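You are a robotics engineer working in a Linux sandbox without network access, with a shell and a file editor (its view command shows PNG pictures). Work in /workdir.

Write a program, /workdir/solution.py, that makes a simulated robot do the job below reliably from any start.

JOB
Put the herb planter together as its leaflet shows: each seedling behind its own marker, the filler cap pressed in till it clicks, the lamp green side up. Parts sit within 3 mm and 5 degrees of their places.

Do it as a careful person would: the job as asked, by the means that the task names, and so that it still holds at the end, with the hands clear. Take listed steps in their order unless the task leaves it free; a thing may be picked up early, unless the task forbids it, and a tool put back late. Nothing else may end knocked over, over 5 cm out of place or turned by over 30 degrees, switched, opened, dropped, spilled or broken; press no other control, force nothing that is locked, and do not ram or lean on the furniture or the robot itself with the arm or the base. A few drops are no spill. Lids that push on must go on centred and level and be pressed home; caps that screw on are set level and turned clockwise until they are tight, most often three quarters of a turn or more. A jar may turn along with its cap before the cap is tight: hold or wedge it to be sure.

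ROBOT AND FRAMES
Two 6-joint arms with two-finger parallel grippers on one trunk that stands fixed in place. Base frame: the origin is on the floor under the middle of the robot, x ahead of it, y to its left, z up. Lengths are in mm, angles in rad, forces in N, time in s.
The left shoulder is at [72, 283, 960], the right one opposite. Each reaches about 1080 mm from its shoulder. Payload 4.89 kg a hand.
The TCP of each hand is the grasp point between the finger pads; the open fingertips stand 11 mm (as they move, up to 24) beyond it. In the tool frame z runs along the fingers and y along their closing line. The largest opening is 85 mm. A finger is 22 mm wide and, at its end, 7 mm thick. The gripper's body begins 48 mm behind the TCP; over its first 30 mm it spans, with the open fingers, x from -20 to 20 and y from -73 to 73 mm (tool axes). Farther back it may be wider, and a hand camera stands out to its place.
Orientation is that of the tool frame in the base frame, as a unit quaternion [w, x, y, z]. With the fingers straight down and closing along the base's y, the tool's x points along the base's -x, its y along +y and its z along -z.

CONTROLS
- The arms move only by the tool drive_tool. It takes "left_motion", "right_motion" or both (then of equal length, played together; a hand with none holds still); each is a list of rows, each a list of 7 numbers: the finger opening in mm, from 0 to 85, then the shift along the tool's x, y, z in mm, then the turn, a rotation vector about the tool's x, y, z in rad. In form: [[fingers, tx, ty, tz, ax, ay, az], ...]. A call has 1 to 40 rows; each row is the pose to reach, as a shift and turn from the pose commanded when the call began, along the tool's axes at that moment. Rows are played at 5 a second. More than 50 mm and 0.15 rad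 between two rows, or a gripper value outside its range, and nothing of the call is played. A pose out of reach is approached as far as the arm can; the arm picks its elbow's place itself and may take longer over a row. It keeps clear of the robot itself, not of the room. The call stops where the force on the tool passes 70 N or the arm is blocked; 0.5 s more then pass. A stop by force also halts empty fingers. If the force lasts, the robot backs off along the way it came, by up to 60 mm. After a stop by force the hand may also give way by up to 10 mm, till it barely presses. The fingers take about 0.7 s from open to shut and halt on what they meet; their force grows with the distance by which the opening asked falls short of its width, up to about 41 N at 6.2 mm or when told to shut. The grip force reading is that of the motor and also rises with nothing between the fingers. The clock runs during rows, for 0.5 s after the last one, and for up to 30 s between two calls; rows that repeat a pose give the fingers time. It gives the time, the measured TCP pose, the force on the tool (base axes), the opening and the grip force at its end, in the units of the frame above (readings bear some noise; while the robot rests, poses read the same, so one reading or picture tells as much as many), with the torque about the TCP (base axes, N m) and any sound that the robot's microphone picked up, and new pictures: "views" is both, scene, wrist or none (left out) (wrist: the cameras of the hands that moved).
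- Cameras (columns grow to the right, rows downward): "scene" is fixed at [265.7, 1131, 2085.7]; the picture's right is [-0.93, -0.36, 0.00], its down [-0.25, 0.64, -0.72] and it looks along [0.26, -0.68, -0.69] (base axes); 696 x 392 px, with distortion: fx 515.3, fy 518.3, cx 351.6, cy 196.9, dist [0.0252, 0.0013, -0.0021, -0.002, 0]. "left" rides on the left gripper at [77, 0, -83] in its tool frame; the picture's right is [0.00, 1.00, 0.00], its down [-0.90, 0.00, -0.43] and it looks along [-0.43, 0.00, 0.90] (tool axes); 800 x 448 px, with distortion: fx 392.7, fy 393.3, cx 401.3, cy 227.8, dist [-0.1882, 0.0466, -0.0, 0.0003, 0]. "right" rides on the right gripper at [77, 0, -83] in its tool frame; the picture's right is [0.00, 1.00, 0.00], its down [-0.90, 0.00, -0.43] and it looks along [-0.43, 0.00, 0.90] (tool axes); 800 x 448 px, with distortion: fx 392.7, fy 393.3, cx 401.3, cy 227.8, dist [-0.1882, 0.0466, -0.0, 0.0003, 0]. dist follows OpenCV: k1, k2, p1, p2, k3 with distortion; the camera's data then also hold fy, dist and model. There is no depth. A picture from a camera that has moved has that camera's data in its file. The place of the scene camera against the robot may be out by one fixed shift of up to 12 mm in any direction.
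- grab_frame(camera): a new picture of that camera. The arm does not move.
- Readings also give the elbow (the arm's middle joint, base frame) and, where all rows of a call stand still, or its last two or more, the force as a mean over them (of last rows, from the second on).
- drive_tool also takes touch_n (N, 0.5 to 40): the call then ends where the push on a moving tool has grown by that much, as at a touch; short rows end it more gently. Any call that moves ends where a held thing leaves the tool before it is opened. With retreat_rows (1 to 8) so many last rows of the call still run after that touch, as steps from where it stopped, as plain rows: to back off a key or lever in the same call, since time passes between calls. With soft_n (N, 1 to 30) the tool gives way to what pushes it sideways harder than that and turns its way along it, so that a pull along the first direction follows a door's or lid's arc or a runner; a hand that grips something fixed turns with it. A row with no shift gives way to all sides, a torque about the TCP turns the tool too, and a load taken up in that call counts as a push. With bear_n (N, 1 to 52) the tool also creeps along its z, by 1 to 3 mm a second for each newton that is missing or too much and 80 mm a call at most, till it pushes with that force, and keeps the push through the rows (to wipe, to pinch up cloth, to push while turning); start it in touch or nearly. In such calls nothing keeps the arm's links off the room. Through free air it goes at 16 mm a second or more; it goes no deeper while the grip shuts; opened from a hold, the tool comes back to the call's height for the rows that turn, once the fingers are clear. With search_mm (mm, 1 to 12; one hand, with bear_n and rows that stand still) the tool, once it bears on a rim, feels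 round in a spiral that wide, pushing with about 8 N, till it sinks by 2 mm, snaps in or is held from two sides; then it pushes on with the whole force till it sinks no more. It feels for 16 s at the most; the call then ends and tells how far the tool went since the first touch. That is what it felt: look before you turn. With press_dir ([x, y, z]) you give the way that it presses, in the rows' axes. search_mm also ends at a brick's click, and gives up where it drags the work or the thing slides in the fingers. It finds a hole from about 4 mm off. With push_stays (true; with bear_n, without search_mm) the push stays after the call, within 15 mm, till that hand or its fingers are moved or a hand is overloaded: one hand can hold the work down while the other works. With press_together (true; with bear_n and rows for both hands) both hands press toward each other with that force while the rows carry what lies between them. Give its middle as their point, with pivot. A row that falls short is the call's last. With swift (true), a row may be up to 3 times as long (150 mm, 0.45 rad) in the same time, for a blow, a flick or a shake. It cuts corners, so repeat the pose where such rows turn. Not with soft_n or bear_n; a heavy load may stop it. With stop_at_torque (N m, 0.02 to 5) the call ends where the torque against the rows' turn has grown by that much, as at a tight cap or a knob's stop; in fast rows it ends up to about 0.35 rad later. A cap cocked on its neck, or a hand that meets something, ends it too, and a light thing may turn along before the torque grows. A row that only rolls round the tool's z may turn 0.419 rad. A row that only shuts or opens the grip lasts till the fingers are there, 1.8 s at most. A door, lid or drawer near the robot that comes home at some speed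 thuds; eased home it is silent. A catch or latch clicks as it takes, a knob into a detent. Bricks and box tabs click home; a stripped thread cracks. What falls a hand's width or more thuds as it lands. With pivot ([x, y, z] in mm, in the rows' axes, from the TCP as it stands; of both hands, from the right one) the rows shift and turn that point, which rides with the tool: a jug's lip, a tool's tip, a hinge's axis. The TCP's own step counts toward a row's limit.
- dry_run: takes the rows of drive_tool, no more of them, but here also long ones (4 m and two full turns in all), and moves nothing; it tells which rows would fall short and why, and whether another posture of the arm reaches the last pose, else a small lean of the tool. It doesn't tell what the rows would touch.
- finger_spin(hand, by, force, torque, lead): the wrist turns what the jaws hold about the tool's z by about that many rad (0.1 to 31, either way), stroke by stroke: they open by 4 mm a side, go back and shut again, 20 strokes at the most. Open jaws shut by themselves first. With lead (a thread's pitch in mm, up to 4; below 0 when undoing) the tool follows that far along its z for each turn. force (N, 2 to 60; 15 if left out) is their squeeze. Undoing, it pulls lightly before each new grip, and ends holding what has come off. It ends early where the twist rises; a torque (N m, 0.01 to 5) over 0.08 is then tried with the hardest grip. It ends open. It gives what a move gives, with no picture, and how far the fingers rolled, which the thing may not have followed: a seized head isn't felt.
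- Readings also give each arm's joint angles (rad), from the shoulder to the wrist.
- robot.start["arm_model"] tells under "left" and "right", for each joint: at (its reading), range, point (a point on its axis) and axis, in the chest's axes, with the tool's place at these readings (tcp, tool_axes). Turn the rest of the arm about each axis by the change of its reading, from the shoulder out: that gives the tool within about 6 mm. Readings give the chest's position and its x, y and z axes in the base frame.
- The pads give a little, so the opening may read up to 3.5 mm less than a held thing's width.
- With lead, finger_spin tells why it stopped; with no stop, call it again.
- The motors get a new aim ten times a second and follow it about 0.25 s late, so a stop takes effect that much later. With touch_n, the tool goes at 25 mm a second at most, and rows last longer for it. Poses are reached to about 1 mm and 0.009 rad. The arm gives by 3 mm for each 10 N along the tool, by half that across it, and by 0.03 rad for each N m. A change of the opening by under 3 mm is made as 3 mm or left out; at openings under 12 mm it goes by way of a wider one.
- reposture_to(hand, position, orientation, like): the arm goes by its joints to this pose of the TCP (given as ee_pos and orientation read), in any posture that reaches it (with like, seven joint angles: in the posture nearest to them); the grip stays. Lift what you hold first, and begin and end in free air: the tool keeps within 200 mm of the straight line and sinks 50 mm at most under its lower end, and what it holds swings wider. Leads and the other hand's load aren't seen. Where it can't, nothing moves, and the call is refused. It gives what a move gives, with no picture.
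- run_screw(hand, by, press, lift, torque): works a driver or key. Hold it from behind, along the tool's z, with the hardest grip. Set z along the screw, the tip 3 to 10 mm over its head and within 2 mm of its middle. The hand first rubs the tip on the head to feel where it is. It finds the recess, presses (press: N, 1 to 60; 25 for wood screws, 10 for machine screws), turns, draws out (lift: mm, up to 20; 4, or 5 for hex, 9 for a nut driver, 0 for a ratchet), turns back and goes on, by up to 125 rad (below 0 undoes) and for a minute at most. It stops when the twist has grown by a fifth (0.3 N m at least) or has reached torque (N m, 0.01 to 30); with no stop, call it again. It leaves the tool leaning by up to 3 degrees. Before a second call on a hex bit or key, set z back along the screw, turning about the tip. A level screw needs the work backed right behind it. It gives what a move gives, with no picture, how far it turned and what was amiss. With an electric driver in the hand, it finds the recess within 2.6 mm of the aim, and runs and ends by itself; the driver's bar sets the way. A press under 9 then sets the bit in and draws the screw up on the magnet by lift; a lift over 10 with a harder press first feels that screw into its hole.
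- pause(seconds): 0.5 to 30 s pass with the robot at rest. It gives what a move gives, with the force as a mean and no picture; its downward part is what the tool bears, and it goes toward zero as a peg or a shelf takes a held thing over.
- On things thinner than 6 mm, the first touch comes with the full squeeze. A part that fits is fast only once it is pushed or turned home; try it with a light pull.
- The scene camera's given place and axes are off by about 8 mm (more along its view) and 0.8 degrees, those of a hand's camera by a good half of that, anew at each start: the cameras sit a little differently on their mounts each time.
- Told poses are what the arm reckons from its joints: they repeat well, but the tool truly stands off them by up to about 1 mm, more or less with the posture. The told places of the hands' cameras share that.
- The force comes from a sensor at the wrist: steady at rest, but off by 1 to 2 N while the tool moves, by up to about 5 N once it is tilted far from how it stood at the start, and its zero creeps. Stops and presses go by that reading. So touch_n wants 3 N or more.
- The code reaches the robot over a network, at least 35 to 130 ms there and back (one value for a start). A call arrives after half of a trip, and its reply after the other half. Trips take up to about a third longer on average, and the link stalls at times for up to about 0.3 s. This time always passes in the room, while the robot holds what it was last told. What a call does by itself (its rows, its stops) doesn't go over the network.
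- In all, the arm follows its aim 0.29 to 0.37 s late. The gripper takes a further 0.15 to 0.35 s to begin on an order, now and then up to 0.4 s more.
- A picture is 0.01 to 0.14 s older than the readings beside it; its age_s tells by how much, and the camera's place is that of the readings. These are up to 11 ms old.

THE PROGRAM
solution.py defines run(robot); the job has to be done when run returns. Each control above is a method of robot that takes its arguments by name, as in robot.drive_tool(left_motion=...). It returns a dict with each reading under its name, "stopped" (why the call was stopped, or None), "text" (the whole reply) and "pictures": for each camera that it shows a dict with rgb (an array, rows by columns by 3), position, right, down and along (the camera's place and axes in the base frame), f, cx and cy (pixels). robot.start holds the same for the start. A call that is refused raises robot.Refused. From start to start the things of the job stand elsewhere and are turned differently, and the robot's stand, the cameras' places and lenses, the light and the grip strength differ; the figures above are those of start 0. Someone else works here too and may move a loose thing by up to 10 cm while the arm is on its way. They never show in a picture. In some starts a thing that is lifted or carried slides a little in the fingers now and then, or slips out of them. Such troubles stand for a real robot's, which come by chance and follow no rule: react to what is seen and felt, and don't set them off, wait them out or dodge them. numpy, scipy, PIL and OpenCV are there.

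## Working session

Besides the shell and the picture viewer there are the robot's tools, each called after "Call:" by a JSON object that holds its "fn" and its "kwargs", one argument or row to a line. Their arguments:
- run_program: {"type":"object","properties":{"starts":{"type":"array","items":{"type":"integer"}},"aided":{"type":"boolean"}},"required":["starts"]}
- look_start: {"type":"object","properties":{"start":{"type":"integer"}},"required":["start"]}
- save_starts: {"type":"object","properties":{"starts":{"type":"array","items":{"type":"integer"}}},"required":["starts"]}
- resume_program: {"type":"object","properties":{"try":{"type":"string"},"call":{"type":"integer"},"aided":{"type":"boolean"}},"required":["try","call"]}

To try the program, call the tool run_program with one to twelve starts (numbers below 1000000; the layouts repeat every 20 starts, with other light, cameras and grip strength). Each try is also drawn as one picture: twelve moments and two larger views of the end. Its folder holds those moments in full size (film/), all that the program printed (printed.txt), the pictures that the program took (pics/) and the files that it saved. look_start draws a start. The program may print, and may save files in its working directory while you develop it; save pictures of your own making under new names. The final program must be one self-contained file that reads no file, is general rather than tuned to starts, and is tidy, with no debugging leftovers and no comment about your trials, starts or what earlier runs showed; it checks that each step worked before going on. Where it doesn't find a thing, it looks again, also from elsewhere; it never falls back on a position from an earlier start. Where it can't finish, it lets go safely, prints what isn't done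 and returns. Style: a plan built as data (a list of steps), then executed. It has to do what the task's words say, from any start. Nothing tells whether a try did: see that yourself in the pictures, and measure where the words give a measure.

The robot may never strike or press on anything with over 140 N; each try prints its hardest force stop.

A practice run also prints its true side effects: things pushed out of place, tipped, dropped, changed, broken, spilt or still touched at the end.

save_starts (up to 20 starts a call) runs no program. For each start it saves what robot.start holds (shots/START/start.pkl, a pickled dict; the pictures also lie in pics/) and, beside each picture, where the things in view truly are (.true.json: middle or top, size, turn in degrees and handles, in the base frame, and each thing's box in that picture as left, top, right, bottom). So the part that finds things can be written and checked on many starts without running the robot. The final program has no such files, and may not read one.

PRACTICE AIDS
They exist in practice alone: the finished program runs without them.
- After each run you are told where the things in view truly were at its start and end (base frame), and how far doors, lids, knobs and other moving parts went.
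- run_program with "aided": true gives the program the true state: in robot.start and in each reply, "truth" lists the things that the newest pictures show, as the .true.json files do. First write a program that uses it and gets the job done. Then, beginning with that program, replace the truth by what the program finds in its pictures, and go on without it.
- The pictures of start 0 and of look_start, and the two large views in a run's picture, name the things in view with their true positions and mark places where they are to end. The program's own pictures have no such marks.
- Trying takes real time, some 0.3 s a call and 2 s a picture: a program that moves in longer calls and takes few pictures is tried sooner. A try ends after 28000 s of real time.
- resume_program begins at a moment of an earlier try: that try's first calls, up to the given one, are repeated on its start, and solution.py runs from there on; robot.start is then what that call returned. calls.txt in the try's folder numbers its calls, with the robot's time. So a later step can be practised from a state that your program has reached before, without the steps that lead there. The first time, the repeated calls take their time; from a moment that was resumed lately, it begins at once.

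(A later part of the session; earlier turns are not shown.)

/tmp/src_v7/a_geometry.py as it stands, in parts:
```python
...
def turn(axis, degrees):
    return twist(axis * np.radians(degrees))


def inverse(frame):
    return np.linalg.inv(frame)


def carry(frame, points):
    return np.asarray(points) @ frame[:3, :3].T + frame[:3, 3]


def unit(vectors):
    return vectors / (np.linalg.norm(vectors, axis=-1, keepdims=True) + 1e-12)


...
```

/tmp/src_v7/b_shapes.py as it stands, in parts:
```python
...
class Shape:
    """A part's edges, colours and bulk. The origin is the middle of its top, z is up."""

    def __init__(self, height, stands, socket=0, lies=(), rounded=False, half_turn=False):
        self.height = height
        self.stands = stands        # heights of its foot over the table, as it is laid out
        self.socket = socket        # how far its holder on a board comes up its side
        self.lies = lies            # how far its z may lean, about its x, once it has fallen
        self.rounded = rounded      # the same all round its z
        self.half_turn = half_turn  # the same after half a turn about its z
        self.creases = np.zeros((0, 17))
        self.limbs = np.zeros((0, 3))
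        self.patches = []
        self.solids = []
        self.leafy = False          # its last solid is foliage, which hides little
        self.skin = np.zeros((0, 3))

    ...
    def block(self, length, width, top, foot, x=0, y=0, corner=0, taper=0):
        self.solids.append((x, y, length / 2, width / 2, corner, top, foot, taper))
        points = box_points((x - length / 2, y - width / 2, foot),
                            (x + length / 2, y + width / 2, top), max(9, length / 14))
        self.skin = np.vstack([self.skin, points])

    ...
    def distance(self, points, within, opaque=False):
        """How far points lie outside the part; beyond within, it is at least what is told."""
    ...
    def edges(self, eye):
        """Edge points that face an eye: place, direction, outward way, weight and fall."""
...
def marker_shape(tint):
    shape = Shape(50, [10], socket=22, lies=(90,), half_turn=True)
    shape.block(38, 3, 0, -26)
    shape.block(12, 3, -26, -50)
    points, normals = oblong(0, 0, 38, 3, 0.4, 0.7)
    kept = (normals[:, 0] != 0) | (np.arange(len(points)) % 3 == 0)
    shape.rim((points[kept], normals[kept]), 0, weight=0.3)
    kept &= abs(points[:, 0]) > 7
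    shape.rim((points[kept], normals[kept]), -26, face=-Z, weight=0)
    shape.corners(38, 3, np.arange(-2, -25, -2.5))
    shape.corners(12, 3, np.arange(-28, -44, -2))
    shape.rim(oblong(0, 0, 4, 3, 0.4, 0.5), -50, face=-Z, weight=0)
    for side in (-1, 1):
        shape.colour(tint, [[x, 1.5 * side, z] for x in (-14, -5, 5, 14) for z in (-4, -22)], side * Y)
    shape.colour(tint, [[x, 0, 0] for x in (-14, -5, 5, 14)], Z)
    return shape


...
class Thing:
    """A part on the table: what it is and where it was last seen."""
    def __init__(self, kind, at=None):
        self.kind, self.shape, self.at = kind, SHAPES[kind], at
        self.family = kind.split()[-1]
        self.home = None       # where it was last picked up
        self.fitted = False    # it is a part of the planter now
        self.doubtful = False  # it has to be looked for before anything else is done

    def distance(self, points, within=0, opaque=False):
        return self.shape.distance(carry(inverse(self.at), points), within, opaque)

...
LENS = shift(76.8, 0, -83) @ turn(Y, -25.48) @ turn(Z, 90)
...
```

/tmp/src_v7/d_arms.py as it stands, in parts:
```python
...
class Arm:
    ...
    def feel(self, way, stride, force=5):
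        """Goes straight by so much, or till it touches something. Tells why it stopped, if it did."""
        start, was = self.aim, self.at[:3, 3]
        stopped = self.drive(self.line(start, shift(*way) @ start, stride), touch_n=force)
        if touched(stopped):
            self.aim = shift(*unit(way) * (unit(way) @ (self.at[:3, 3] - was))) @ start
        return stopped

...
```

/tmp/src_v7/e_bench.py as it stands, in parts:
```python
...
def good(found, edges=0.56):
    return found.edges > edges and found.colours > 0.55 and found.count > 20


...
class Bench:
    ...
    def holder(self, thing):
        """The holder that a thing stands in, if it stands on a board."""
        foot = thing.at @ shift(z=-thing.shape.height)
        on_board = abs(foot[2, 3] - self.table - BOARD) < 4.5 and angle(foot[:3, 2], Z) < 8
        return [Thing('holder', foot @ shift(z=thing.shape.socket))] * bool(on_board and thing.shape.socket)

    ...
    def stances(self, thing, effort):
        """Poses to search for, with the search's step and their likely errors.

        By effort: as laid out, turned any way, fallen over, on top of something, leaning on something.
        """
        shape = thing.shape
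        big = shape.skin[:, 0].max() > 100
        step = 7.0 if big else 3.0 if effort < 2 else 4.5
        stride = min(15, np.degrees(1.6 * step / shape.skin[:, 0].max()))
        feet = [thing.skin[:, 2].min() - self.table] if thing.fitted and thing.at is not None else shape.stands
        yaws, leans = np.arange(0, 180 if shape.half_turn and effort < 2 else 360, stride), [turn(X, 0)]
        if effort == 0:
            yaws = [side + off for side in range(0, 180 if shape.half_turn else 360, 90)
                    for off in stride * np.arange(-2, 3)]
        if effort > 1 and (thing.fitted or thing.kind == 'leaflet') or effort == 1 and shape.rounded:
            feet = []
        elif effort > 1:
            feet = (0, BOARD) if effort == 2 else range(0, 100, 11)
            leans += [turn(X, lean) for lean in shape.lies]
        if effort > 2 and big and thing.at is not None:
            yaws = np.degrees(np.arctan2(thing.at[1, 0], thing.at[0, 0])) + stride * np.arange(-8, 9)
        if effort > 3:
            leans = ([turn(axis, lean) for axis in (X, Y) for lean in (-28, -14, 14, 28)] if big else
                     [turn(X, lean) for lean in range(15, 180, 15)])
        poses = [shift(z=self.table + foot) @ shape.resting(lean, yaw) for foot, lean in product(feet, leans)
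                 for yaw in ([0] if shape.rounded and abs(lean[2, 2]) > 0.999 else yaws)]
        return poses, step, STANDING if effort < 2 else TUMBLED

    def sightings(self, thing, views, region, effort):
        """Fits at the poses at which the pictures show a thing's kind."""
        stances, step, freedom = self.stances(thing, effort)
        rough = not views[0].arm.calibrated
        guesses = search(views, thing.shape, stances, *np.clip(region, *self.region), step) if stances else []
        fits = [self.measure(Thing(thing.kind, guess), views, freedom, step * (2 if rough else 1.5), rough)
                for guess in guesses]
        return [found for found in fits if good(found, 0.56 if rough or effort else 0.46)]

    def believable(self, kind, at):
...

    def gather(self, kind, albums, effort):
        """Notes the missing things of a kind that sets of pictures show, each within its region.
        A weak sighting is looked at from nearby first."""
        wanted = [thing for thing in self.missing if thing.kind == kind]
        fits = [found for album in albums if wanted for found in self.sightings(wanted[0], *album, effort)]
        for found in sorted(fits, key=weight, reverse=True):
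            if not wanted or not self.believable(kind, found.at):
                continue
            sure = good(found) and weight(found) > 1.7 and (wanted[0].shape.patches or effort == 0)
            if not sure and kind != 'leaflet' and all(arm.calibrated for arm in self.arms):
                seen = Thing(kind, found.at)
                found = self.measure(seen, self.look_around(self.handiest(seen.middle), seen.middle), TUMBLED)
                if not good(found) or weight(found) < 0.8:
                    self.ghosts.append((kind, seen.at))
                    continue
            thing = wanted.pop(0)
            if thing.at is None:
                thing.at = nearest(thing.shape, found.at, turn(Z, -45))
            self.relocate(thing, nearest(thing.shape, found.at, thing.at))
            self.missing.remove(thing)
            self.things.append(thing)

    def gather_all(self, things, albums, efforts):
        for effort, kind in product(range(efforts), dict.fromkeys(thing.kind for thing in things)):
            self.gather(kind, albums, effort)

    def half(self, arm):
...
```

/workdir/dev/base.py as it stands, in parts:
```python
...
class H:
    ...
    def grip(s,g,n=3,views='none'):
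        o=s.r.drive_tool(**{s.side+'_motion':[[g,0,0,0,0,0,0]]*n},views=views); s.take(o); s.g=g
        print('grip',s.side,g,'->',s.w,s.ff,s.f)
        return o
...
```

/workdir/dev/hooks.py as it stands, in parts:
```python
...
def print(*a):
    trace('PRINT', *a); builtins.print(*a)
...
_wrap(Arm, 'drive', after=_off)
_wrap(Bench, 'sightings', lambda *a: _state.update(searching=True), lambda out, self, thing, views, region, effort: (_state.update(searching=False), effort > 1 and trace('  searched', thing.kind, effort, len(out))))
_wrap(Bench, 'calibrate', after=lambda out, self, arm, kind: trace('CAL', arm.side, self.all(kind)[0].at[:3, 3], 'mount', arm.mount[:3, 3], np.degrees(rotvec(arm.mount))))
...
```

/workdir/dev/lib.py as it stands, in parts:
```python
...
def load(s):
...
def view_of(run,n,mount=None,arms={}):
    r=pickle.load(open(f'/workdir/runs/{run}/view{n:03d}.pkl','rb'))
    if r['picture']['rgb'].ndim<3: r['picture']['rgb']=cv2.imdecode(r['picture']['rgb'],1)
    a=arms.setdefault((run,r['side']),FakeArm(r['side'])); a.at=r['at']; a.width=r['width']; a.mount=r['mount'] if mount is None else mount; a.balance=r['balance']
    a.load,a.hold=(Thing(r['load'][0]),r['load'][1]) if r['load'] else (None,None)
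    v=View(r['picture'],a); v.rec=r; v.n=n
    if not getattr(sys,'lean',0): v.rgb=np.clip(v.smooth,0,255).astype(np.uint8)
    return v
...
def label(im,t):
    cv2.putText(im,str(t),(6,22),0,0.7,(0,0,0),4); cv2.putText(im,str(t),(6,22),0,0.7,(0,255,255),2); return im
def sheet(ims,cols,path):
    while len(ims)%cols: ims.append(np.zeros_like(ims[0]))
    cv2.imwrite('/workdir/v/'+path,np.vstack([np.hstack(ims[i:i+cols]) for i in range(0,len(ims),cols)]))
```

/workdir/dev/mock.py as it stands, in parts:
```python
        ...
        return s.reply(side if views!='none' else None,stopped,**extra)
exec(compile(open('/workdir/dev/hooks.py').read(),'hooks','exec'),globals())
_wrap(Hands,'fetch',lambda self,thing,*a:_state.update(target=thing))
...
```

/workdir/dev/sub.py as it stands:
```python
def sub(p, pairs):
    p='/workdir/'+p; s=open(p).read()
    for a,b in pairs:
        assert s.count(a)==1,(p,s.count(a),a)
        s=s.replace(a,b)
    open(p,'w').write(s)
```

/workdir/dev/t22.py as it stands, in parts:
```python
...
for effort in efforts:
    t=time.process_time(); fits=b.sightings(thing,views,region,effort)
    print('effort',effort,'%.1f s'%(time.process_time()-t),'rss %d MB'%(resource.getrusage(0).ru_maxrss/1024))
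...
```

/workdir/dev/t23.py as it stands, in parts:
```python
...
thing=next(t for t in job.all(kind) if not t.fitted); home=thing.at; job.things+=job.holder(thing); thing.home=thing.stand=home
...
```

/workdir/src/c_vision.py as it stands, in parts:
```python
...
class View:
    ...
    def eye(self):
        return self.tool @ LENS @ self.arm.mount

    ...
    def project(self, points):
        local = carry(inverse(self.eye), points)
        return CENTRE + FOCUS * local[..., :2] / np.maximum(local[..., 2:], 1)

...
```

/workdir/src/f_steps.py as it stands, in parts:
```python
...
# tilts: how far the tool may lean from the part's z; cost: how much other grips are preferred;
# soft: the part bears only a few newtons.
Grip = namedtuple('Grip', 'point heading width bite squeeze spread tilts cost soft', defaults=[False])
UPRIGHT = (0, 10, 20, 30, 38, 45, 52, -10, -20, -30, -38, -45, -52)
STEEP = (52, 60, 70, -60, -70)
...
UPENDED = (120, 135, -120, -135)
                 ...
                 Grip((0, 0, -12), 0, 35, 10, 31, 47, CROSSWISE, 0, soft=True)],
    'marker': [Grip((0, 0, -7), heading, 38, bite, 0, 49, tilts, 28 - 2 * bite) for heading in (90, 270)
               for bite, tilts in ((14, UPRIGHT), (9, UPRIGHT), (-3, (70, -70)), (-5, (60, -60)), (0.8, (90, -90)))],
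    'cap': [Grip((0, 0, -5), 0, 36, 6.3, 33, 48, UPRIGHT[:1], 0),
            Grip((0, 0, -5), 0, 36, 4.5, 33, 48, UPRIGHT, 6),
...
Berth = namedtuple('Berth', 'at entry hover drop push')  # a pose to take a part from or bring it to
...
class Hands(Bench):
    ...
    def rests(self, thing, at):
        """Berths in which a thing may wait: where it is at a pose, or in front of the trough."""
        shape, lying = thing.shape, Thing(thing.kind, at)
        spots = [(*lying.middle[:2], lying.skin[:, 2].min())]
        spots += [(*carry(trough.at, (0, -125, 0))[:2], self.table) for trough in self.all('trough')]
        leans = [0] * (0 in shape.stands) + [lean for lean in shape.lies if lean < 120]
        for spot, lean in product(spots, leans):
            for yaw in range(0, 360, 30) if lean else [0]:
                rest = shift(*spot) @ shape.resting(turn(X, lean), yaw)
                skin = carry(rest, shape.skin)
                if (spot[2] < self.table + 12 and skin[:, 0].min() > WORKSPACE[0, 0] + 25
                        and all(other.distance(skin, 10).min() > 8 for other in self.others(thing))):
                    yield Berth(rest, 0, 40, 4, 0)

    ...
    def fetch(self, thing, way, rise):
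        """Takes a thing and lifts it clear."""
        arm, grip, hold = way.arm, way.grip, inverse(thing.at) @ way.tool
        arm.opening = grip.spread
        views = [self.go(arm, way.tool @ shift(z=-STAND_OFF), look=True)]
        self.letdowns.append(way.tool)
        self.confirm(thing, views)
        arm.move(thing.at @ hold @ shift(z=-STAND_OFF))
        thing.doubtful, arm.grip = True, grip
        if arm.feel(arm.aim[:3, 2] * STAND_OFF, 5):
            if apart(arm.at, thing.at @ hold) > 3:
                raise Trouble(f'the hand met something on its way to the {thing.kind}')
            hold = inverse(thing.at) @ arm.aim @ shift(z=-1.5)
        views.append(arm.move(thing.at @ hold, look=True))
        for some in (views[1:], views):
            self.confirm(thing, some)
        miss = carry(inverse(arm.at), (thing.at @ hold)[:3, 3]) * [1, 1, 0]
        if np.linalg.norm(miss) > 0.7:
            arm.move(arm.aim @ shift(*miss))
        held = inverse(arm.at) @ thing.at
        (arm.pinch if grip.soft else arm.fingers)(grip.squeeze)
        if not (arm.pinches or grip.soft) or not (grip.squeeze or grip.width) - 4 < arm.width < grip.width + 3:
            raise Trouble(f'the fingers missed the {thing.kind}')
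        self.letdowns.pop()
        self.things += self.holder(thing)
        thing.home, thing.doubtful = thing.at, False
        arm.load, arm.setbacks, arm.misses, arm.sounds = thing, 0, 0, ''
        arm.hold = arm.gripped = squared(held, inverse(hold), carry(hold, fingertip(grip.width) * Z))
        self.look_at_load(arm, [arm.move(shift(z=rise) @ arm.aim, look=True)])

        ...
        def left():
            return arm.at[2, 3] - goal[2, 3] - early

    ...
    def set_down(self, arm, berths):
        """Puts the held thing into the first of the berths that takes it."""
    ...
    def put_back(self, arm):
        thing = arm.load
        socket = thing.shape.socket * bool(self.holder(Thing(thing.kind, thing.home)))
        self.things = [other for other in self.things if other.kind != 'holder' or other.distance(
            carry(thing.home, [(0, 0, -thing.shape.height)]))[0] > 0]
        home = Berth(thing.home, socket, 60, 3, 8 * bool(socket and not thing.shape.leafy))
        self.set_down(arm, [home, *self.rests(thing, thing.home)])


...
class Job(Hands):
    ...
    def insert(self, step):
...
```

```bash
cd /workdir; cat > /tmp/t.py <<'EOF'
import sys; sys.path.insert(0,'/workdir/dev')
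from lib import *
import os
out=[]
for run in ('043_start300','043_start308','043_start318'):
    for f in sorted(glob.glob(f'/workdir/runs/{run}/view*.pkl'))[12:]:
        r=pickle.load(open(f,'rb')); eye=r['at']@LENS
        for k,at in r['things']:
            if 'marker' in k and not (r['load'] and r['load'][0]==k):
                d=eye[:3,3]-at[:3,3]; loc=carry(inverse(eye),at[:3,3])
                if loc[2]>0 and abs(loc[0]/loc[2])<0.9 and abs(loc[1]/loc[2])<0.5 and unit(d)[0]>0.25: out.append((unit(d)[0]/np.linalg.norm(d),run,int(f[-7:-4]),k,at))
out.sort(key=lambda o:-o[0]); ims=[]
for s,run,n,k,at in out[:8]:
    v=view_of(run,n); u=v.project(carry(at,[0,0,-13])); M=np.array([[3,0,150-3*u[0]],[0,3,150-3*u[1]]])
    ims.append(label(cv2.warpAffine(v.rgb[:,:,::-1],M,(300,300),flags=cv2.INTER_CUBIC),f'{n} {k}'))
sheet(ims,4,'a.png')
EOF
python3 /tmp/t.py; python3 -c "
import json,glob
for t in json.load(open(glob.glob('/workdir/shots/0/pics/*left.true.json')[0]))['things']:
    if 'marker' in t['name']: print(t); break"
```

```text
{'name': 'sage marker', 'centre': [675.0, 360.0, 785.0], 'size': [38.0, 4.0, 50.0], 'yaw': -90.0, 'tilt': 0, 'foot_top_z': [760.0, 810.0], 'box': [406, 118, 452, 129]}
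```

View /workdir/v/a.png

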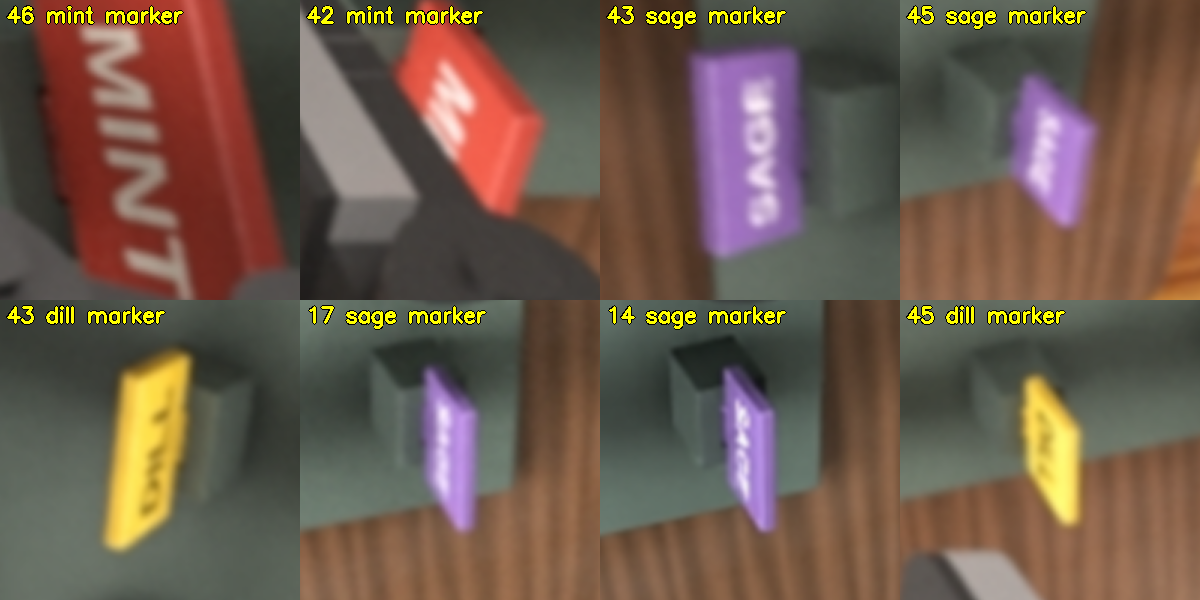

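```bash
cd /workdir; PYTHONPATH=dev python3 - <<'EOF'
from sub import sub
sub('src/b_shapes.py', [
("def __init__(self, height, stands, socket=0, lies=(), rounded=False, half_turn=False):", "def __init__(self, height, stands, socket=0, lies=(), edgewise=(), rounded=False, half_turn=False):"),
("""        self.rounded = rounded      # the same all round its z
""", """        self.edgewise = edgewise    # how far about its y, if it has come to rest on an edge
        self.rounded = rounded      # the same all round its z
"""),
("Shape(50, [10], socket=22, lies=(90,), half_turn=True)", "Shape(50, [10], socket=22, lies=(90,), edgewise=(55, 90, 180), half_turn=True)"),
("""    shape.block(12, 3, -26, -50)
""", """    shape.block(12, 3, -26, -44)
    shape.block(4, 3, -44, -50)
"""),
("""        self.home = None       # where it was last picked up
""", """        self.home = None       # where it was last picked up
        self.stand = None      # where it stood in its holder
"""),
])
sub('src/e_bench.py', [
("""            leans += [turn(X, lean) for lean in shape.lies]
""", """            leans += [turn(X, lean) for lean in shape.lies] + [turn(Y, lean) for lean in shape.edgewise]
"""),
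("""        if effort > 3:
            leans = ([turn(axis, lean) for axis in (X, Y) for lean in (-28, -14, 14, 28)] if big else
                     [turn(X, lean) for lean in range(15, 180, 15)])
""", """        if effort > 3 and big:
            leans += [turn(axis, lean) for axis in (X, Y) for lean in (-28, -14, 14, 28)]
        elif effort > 3:
            leans += [turn(X, lean) @ turn(Z, spin) for lean in range(15, 180, 15)
                      for spin in ([0] if shape.rounded else range(0, 180, 30))]
"""),
("""        return [found for found in fits if good(found, 0.56 if rough or effort else 0.46)]
""", """        return [found for found in fits if good(found, least)
                or not rough and found.edges > 0.68 and found.colours > 0.35 and found.count > 100]
"""),
("""    def sightings(self, thing, views, region, effort):
        \"\"\"Fits at the poses at which the pictures show a thing's kind.\"\"\"
""", """    def sightings(self, thing, views, region, effort, least):
        \"\"\"Fits at the poses at which the pictures show a thing's kind, with at least a share of its edges.\"\"\"
"""),
("    def gather(self, kind, albums, effort):\n", "    def gather(self, kind, albums, effort, least=0.56):\n"),
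("self.sightings(wanted[0], *album, effort)]", "self.sightings(wanted[0], *album, effort, least)]"),
("""        for effort, kind in product(range(efforts), dict.fromkeys(thing.kind for thing in things)):
            self.gather(kind, albums, effort)
""", """        \"\"\"Gathers with growing effort. A fallen part has to show well while there are poses left to try.\"\"\"
        for effort, kind in product(range(efforts), dict.fromkeys(thing.kind for thing in things)):
            self.gather(kind, albums, effort, 0.46 if effort == 0 else 0.66 if 1 < effort < efforts - 1 else 0.56)
"""),
])
sub('src/f_steps.py', [
("""# soft: the part bears only a few newtons.
Grip = namedtuple('Grip', 'point heading width bite squeeze spread tilts cost soft', defaults=[False])
""", """# soft: the part bears only a few newtons; flat: the fingertips go on down to what it lies on.
Grip = namedtuple('Grip', 'point heading width bite squeeze spread tilts cost soft flat', defaults=(False, False))
"""),
("""    'marker': [Grip((0, 0, -7), heading, 38, bite, 0, 49, tilts, 28 - 2 * bite) for heading in (90, 270)
               for bite, tilts in ((14, UPRIGHT), (9, UPRIGHT), (-3, (70, -70)), (-5, (60, -60)), (0.8, (90, -90)))],
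""", """    'marker': [*[Grip((0, 0, -7), heading, 38, bite, 0, 49, tilts, 28 - 2 * bite) for heading in (90, 270)
                 for bite, tilts in ((14, UPRIGHT), (9, UPRIGHT + STEEP[1:] + UPENDED))],
               *[Grip((0, 0, -15), heading, 38, bite, 0, 46, (tilt, -tilt), cost, flat=True) for heading in (90, 270)
                 for tilt, bite, cost in ((90, 0.3, 20), (70, -3.7, 20), (58, -6.6, 30), (45, -10.6, 45))],
               *[Grip((0, 0, -38), heading, 12, 0.3, 0, 20, (90, -90), 30, flat=True) for heading in (90, 270)],
               *[Grip((0, 0, -12), heading, 3, 8, 0, 18, (0, 20, 35, 50, 65, -20, -35, -50, -65), 25)
                 for heading in (0, 180)]],
"""),
("""        held = inverse(arm.at) @ thing.at
""", """        if grip.flat:
            arm.feel(-Z * 4, 0.6, force=3)
        held = inverse(arm.at) @ thing.at
"""),
("""        self.things += self.holder(thing)
        thing.home, thing.doubtful = thing.at, False
""", """        if thing.stand is None and self.holder(thing):
            self.things, thing.stand = self.things + self.holder(thing), thing.at
        thing.home, thing.doubtful = thing.at, False
"""),
("""        \"\"\"Berths in which a thing may wait: where it is at a pose, or in front of the trough.\"\"\"
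        shape, lying = thing.shape, Thing(thing.kind, at)
""", """        \"\"\"Berths in which a thing may wait: in its holder, where it is at a pose, or in front of the trough.\"\"\"
        shape, lying = thing.shape, Thing(thing.kind, at)
        if thing.stand is not None:
            yield Berth(thing.stand, shape.socket, 60, 3, 8 * (not shape.leafy))
"""),
("""        thing = arm.load
        socket = thing.shape.socket * bool(self.holder(Thing(thing.kind, thing.home)))
        self.things = [other for other in self.things if other.kind != 'holder' or other.distance(
            carry(thing.home, [(0, 0, -thing.shape.height)]))[0] > 0]
        home = Berth(thing.home, socket, 60, 3, 8 * bool(socket and not thing.shape.leafy))
        self.set_down(arm, [home, *self.rests(thing, thing.home)])
""", """        thing = arm.load
        homes = [] if self.holder(Thing(thing.kind, thing.home)) else [Berth(thing.home, 0, 60, 3, 0)]
        self.set_down(arm, [*homes, *self.rests(thing, thing.home)])
"""),
])
sub('dev/hooks.py', [("lambda out, self, thing, views, region, effort: (", "lambda out, self, thing, views, region, effort, least: (")])
sub('dev/t22.py', [("region,effort)", "region,effort,0.56)")])
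EOF
export OMP_NUM_THREADS=1 OPENBLAS_NUM_THREADS=1; (SPOT=720,230 python3 dev/t22.py 043_start307 "sage marker" 234 81 82 83 > /tmp/o1 &  python3 dev/t23.py 043_start307 182 "sage marker" 16; wait; cat /tmp/o1)
```

```text
0 [724. 181. 760.] [ 0.1  -0.99  0.  ] NONE None 3 s
1 [756. 148. 837.] [-0.99  0.13  0.  ] right 107 ((0, 0, -15), 90, 38, -3.7) tilt 70 lean 20 None 1 s
2 [739.  45. 837.] [ 0.89 -0.45  0.  ] right 150 ((0, 0, -38), 90, 12, 0.3) tilt 90 lean 0 via [641.  50. 752.] 0.0 7 s
3 [726. 328. 760.] [-0.8  0.6  0. ] left 105 ((0, 0, -15), 90, 38, -3.7) tilt 70 lean 20 None 0 s
4 [730. 139. 837.] [-0.12 -0.99  0.  ] NONE None 3 s
5 [706. 325. 760.] [0.93 0.37 0.  ] left 108 ((0, 0, -15), 90, 38, -3.7) tilt 70 lean 20 None 0 s
6 [712. 234. 760.] [0.78 0.63 0.  ] left 153 ((0, 0, -38), 90, 12, 0.3) tilt 90 lean 0 via [641.  50. 752.] 0.0 6 s
7 [729. 346. 760.] [ 1.   -0.07  0.  ] left 150 ((0, 0, -38), 270, 12, 0.3) tilt 90 lean 0 via [644.  38. 752.] 0.0 4 s
8 [692. 321. 760.] [-0.36 -0.93  0.  ] left 101 ((0, 0, -15), 90, 38, -3.7) tilt 70 lean 20 None 1 s
9 [731.  58. 837.] [-0.17 -0.99  0.  ] left 124 ((0, 0, -15), 270, 38, -10.6) tilt 45 lean 45 None 1 s
10 [686. 148. 752.] [0.97 0.24 0.  ] left 149 ((0, 0, -38), 90, 12, 0.3) tilt 90 lean 0 via [641.  50. 752.] 0.0 9 s
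11 [703. 327. 760.] [ 0.27 -0.96  0.  ] NONE None 3 s
12 [731.  33. 837.] [ 0.06 -1.    0.  ] NONE None 3 s
13 [746.  32. 837.] [0.99 0.12 0.  ] left 149 ((0, 0, -38), 90, 12, 0.3) tilt 90 lean 0 via [641.  50. 752.] 0.0 7 s
14 [703. 126. 752.] [-0.11 -0.99  0.  ] NONE None 3 s
15 [658. 137. 752.] [-0.89  0.46  0.  ] right 101 ((0, 0, -15), 90, 38, -3.7) tilt 70 lean 20 None 1 s
effort 2 3.1 s rss 187 MB
    [712.3  251.64 775.42] [ 0.01 -0.84  0.54] [1.   0.03 0.04] e0.66 c0.91 n235
    [715.56 239.78 771.8 ] [-0.12  0.08  0.99] [-0.98  0.13 -0.13] e0.65 c0.67 n223
    [715.53 239.74 771.9 ] [-0.12  0.08  0.99] [ 0.98 -0.12  0.13] e0.65 c0.67 n224
    [714.56 245.6  775.96] [ 0.08  0.12 -0.99] [-1.   -0.02 -0.08] e0.60 c0.70 n241
effort 3 9.4 s rss 188 MB
    [715.56 239.78 771.8 ] [-0.12  0.08  0.99] [-0.98  0.13 -0.13] e0.65 c0.67 n223
    [715.53 239.74 771.9 ] [-0.12  0.08  0.99] [ 0.98 -0.12  0.13] e0.65 c0.67 n224
    [713.28 251.49 775.31] [-0.04 -0.84  0.55] [ 1.   -0.    0.06] e0.62 c0.97 n233
effort 4 115.2 s rss 207 MB
    [713.28 251.49 775.31] [-0.04 -0.84  0.55] [ 1.   -0.    0.06] e0.62 c0.97 n233
    [713.4  251.49 775.26] [-0.04 -0.84  0.55] [-1.    0.01 -0.06] e0.62 c0.97 n233
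    [711.46 259.39 775.71] [ 0.12 -0.95  0.31] [-0.99 -0.14 -0.05] e0.61 c0.99 n238
```

```bash
cd /workdir; ls; wc -l src/*.py; ls runs | tail -20
```

```text
build.sh
dev
pics
runs
shots
solution.py
src
start0
v
  120 src/a_geometry.py
  328 src/b_shapes.py
  264 src/c_vision.py
  168 src/d_arms.py
  314 src/e_bench.py
  590 src/f_steps.py
 1784 total
036_start201
037_start202
038_start202
039_start202
040_start201
041_start102
041_start104
041_start113
041_start119
041_start201
041_start216
042_start201
043_start300
043_start303
043_start305
043_start307
043_start308
043_start312
043_start314
043_start318
```

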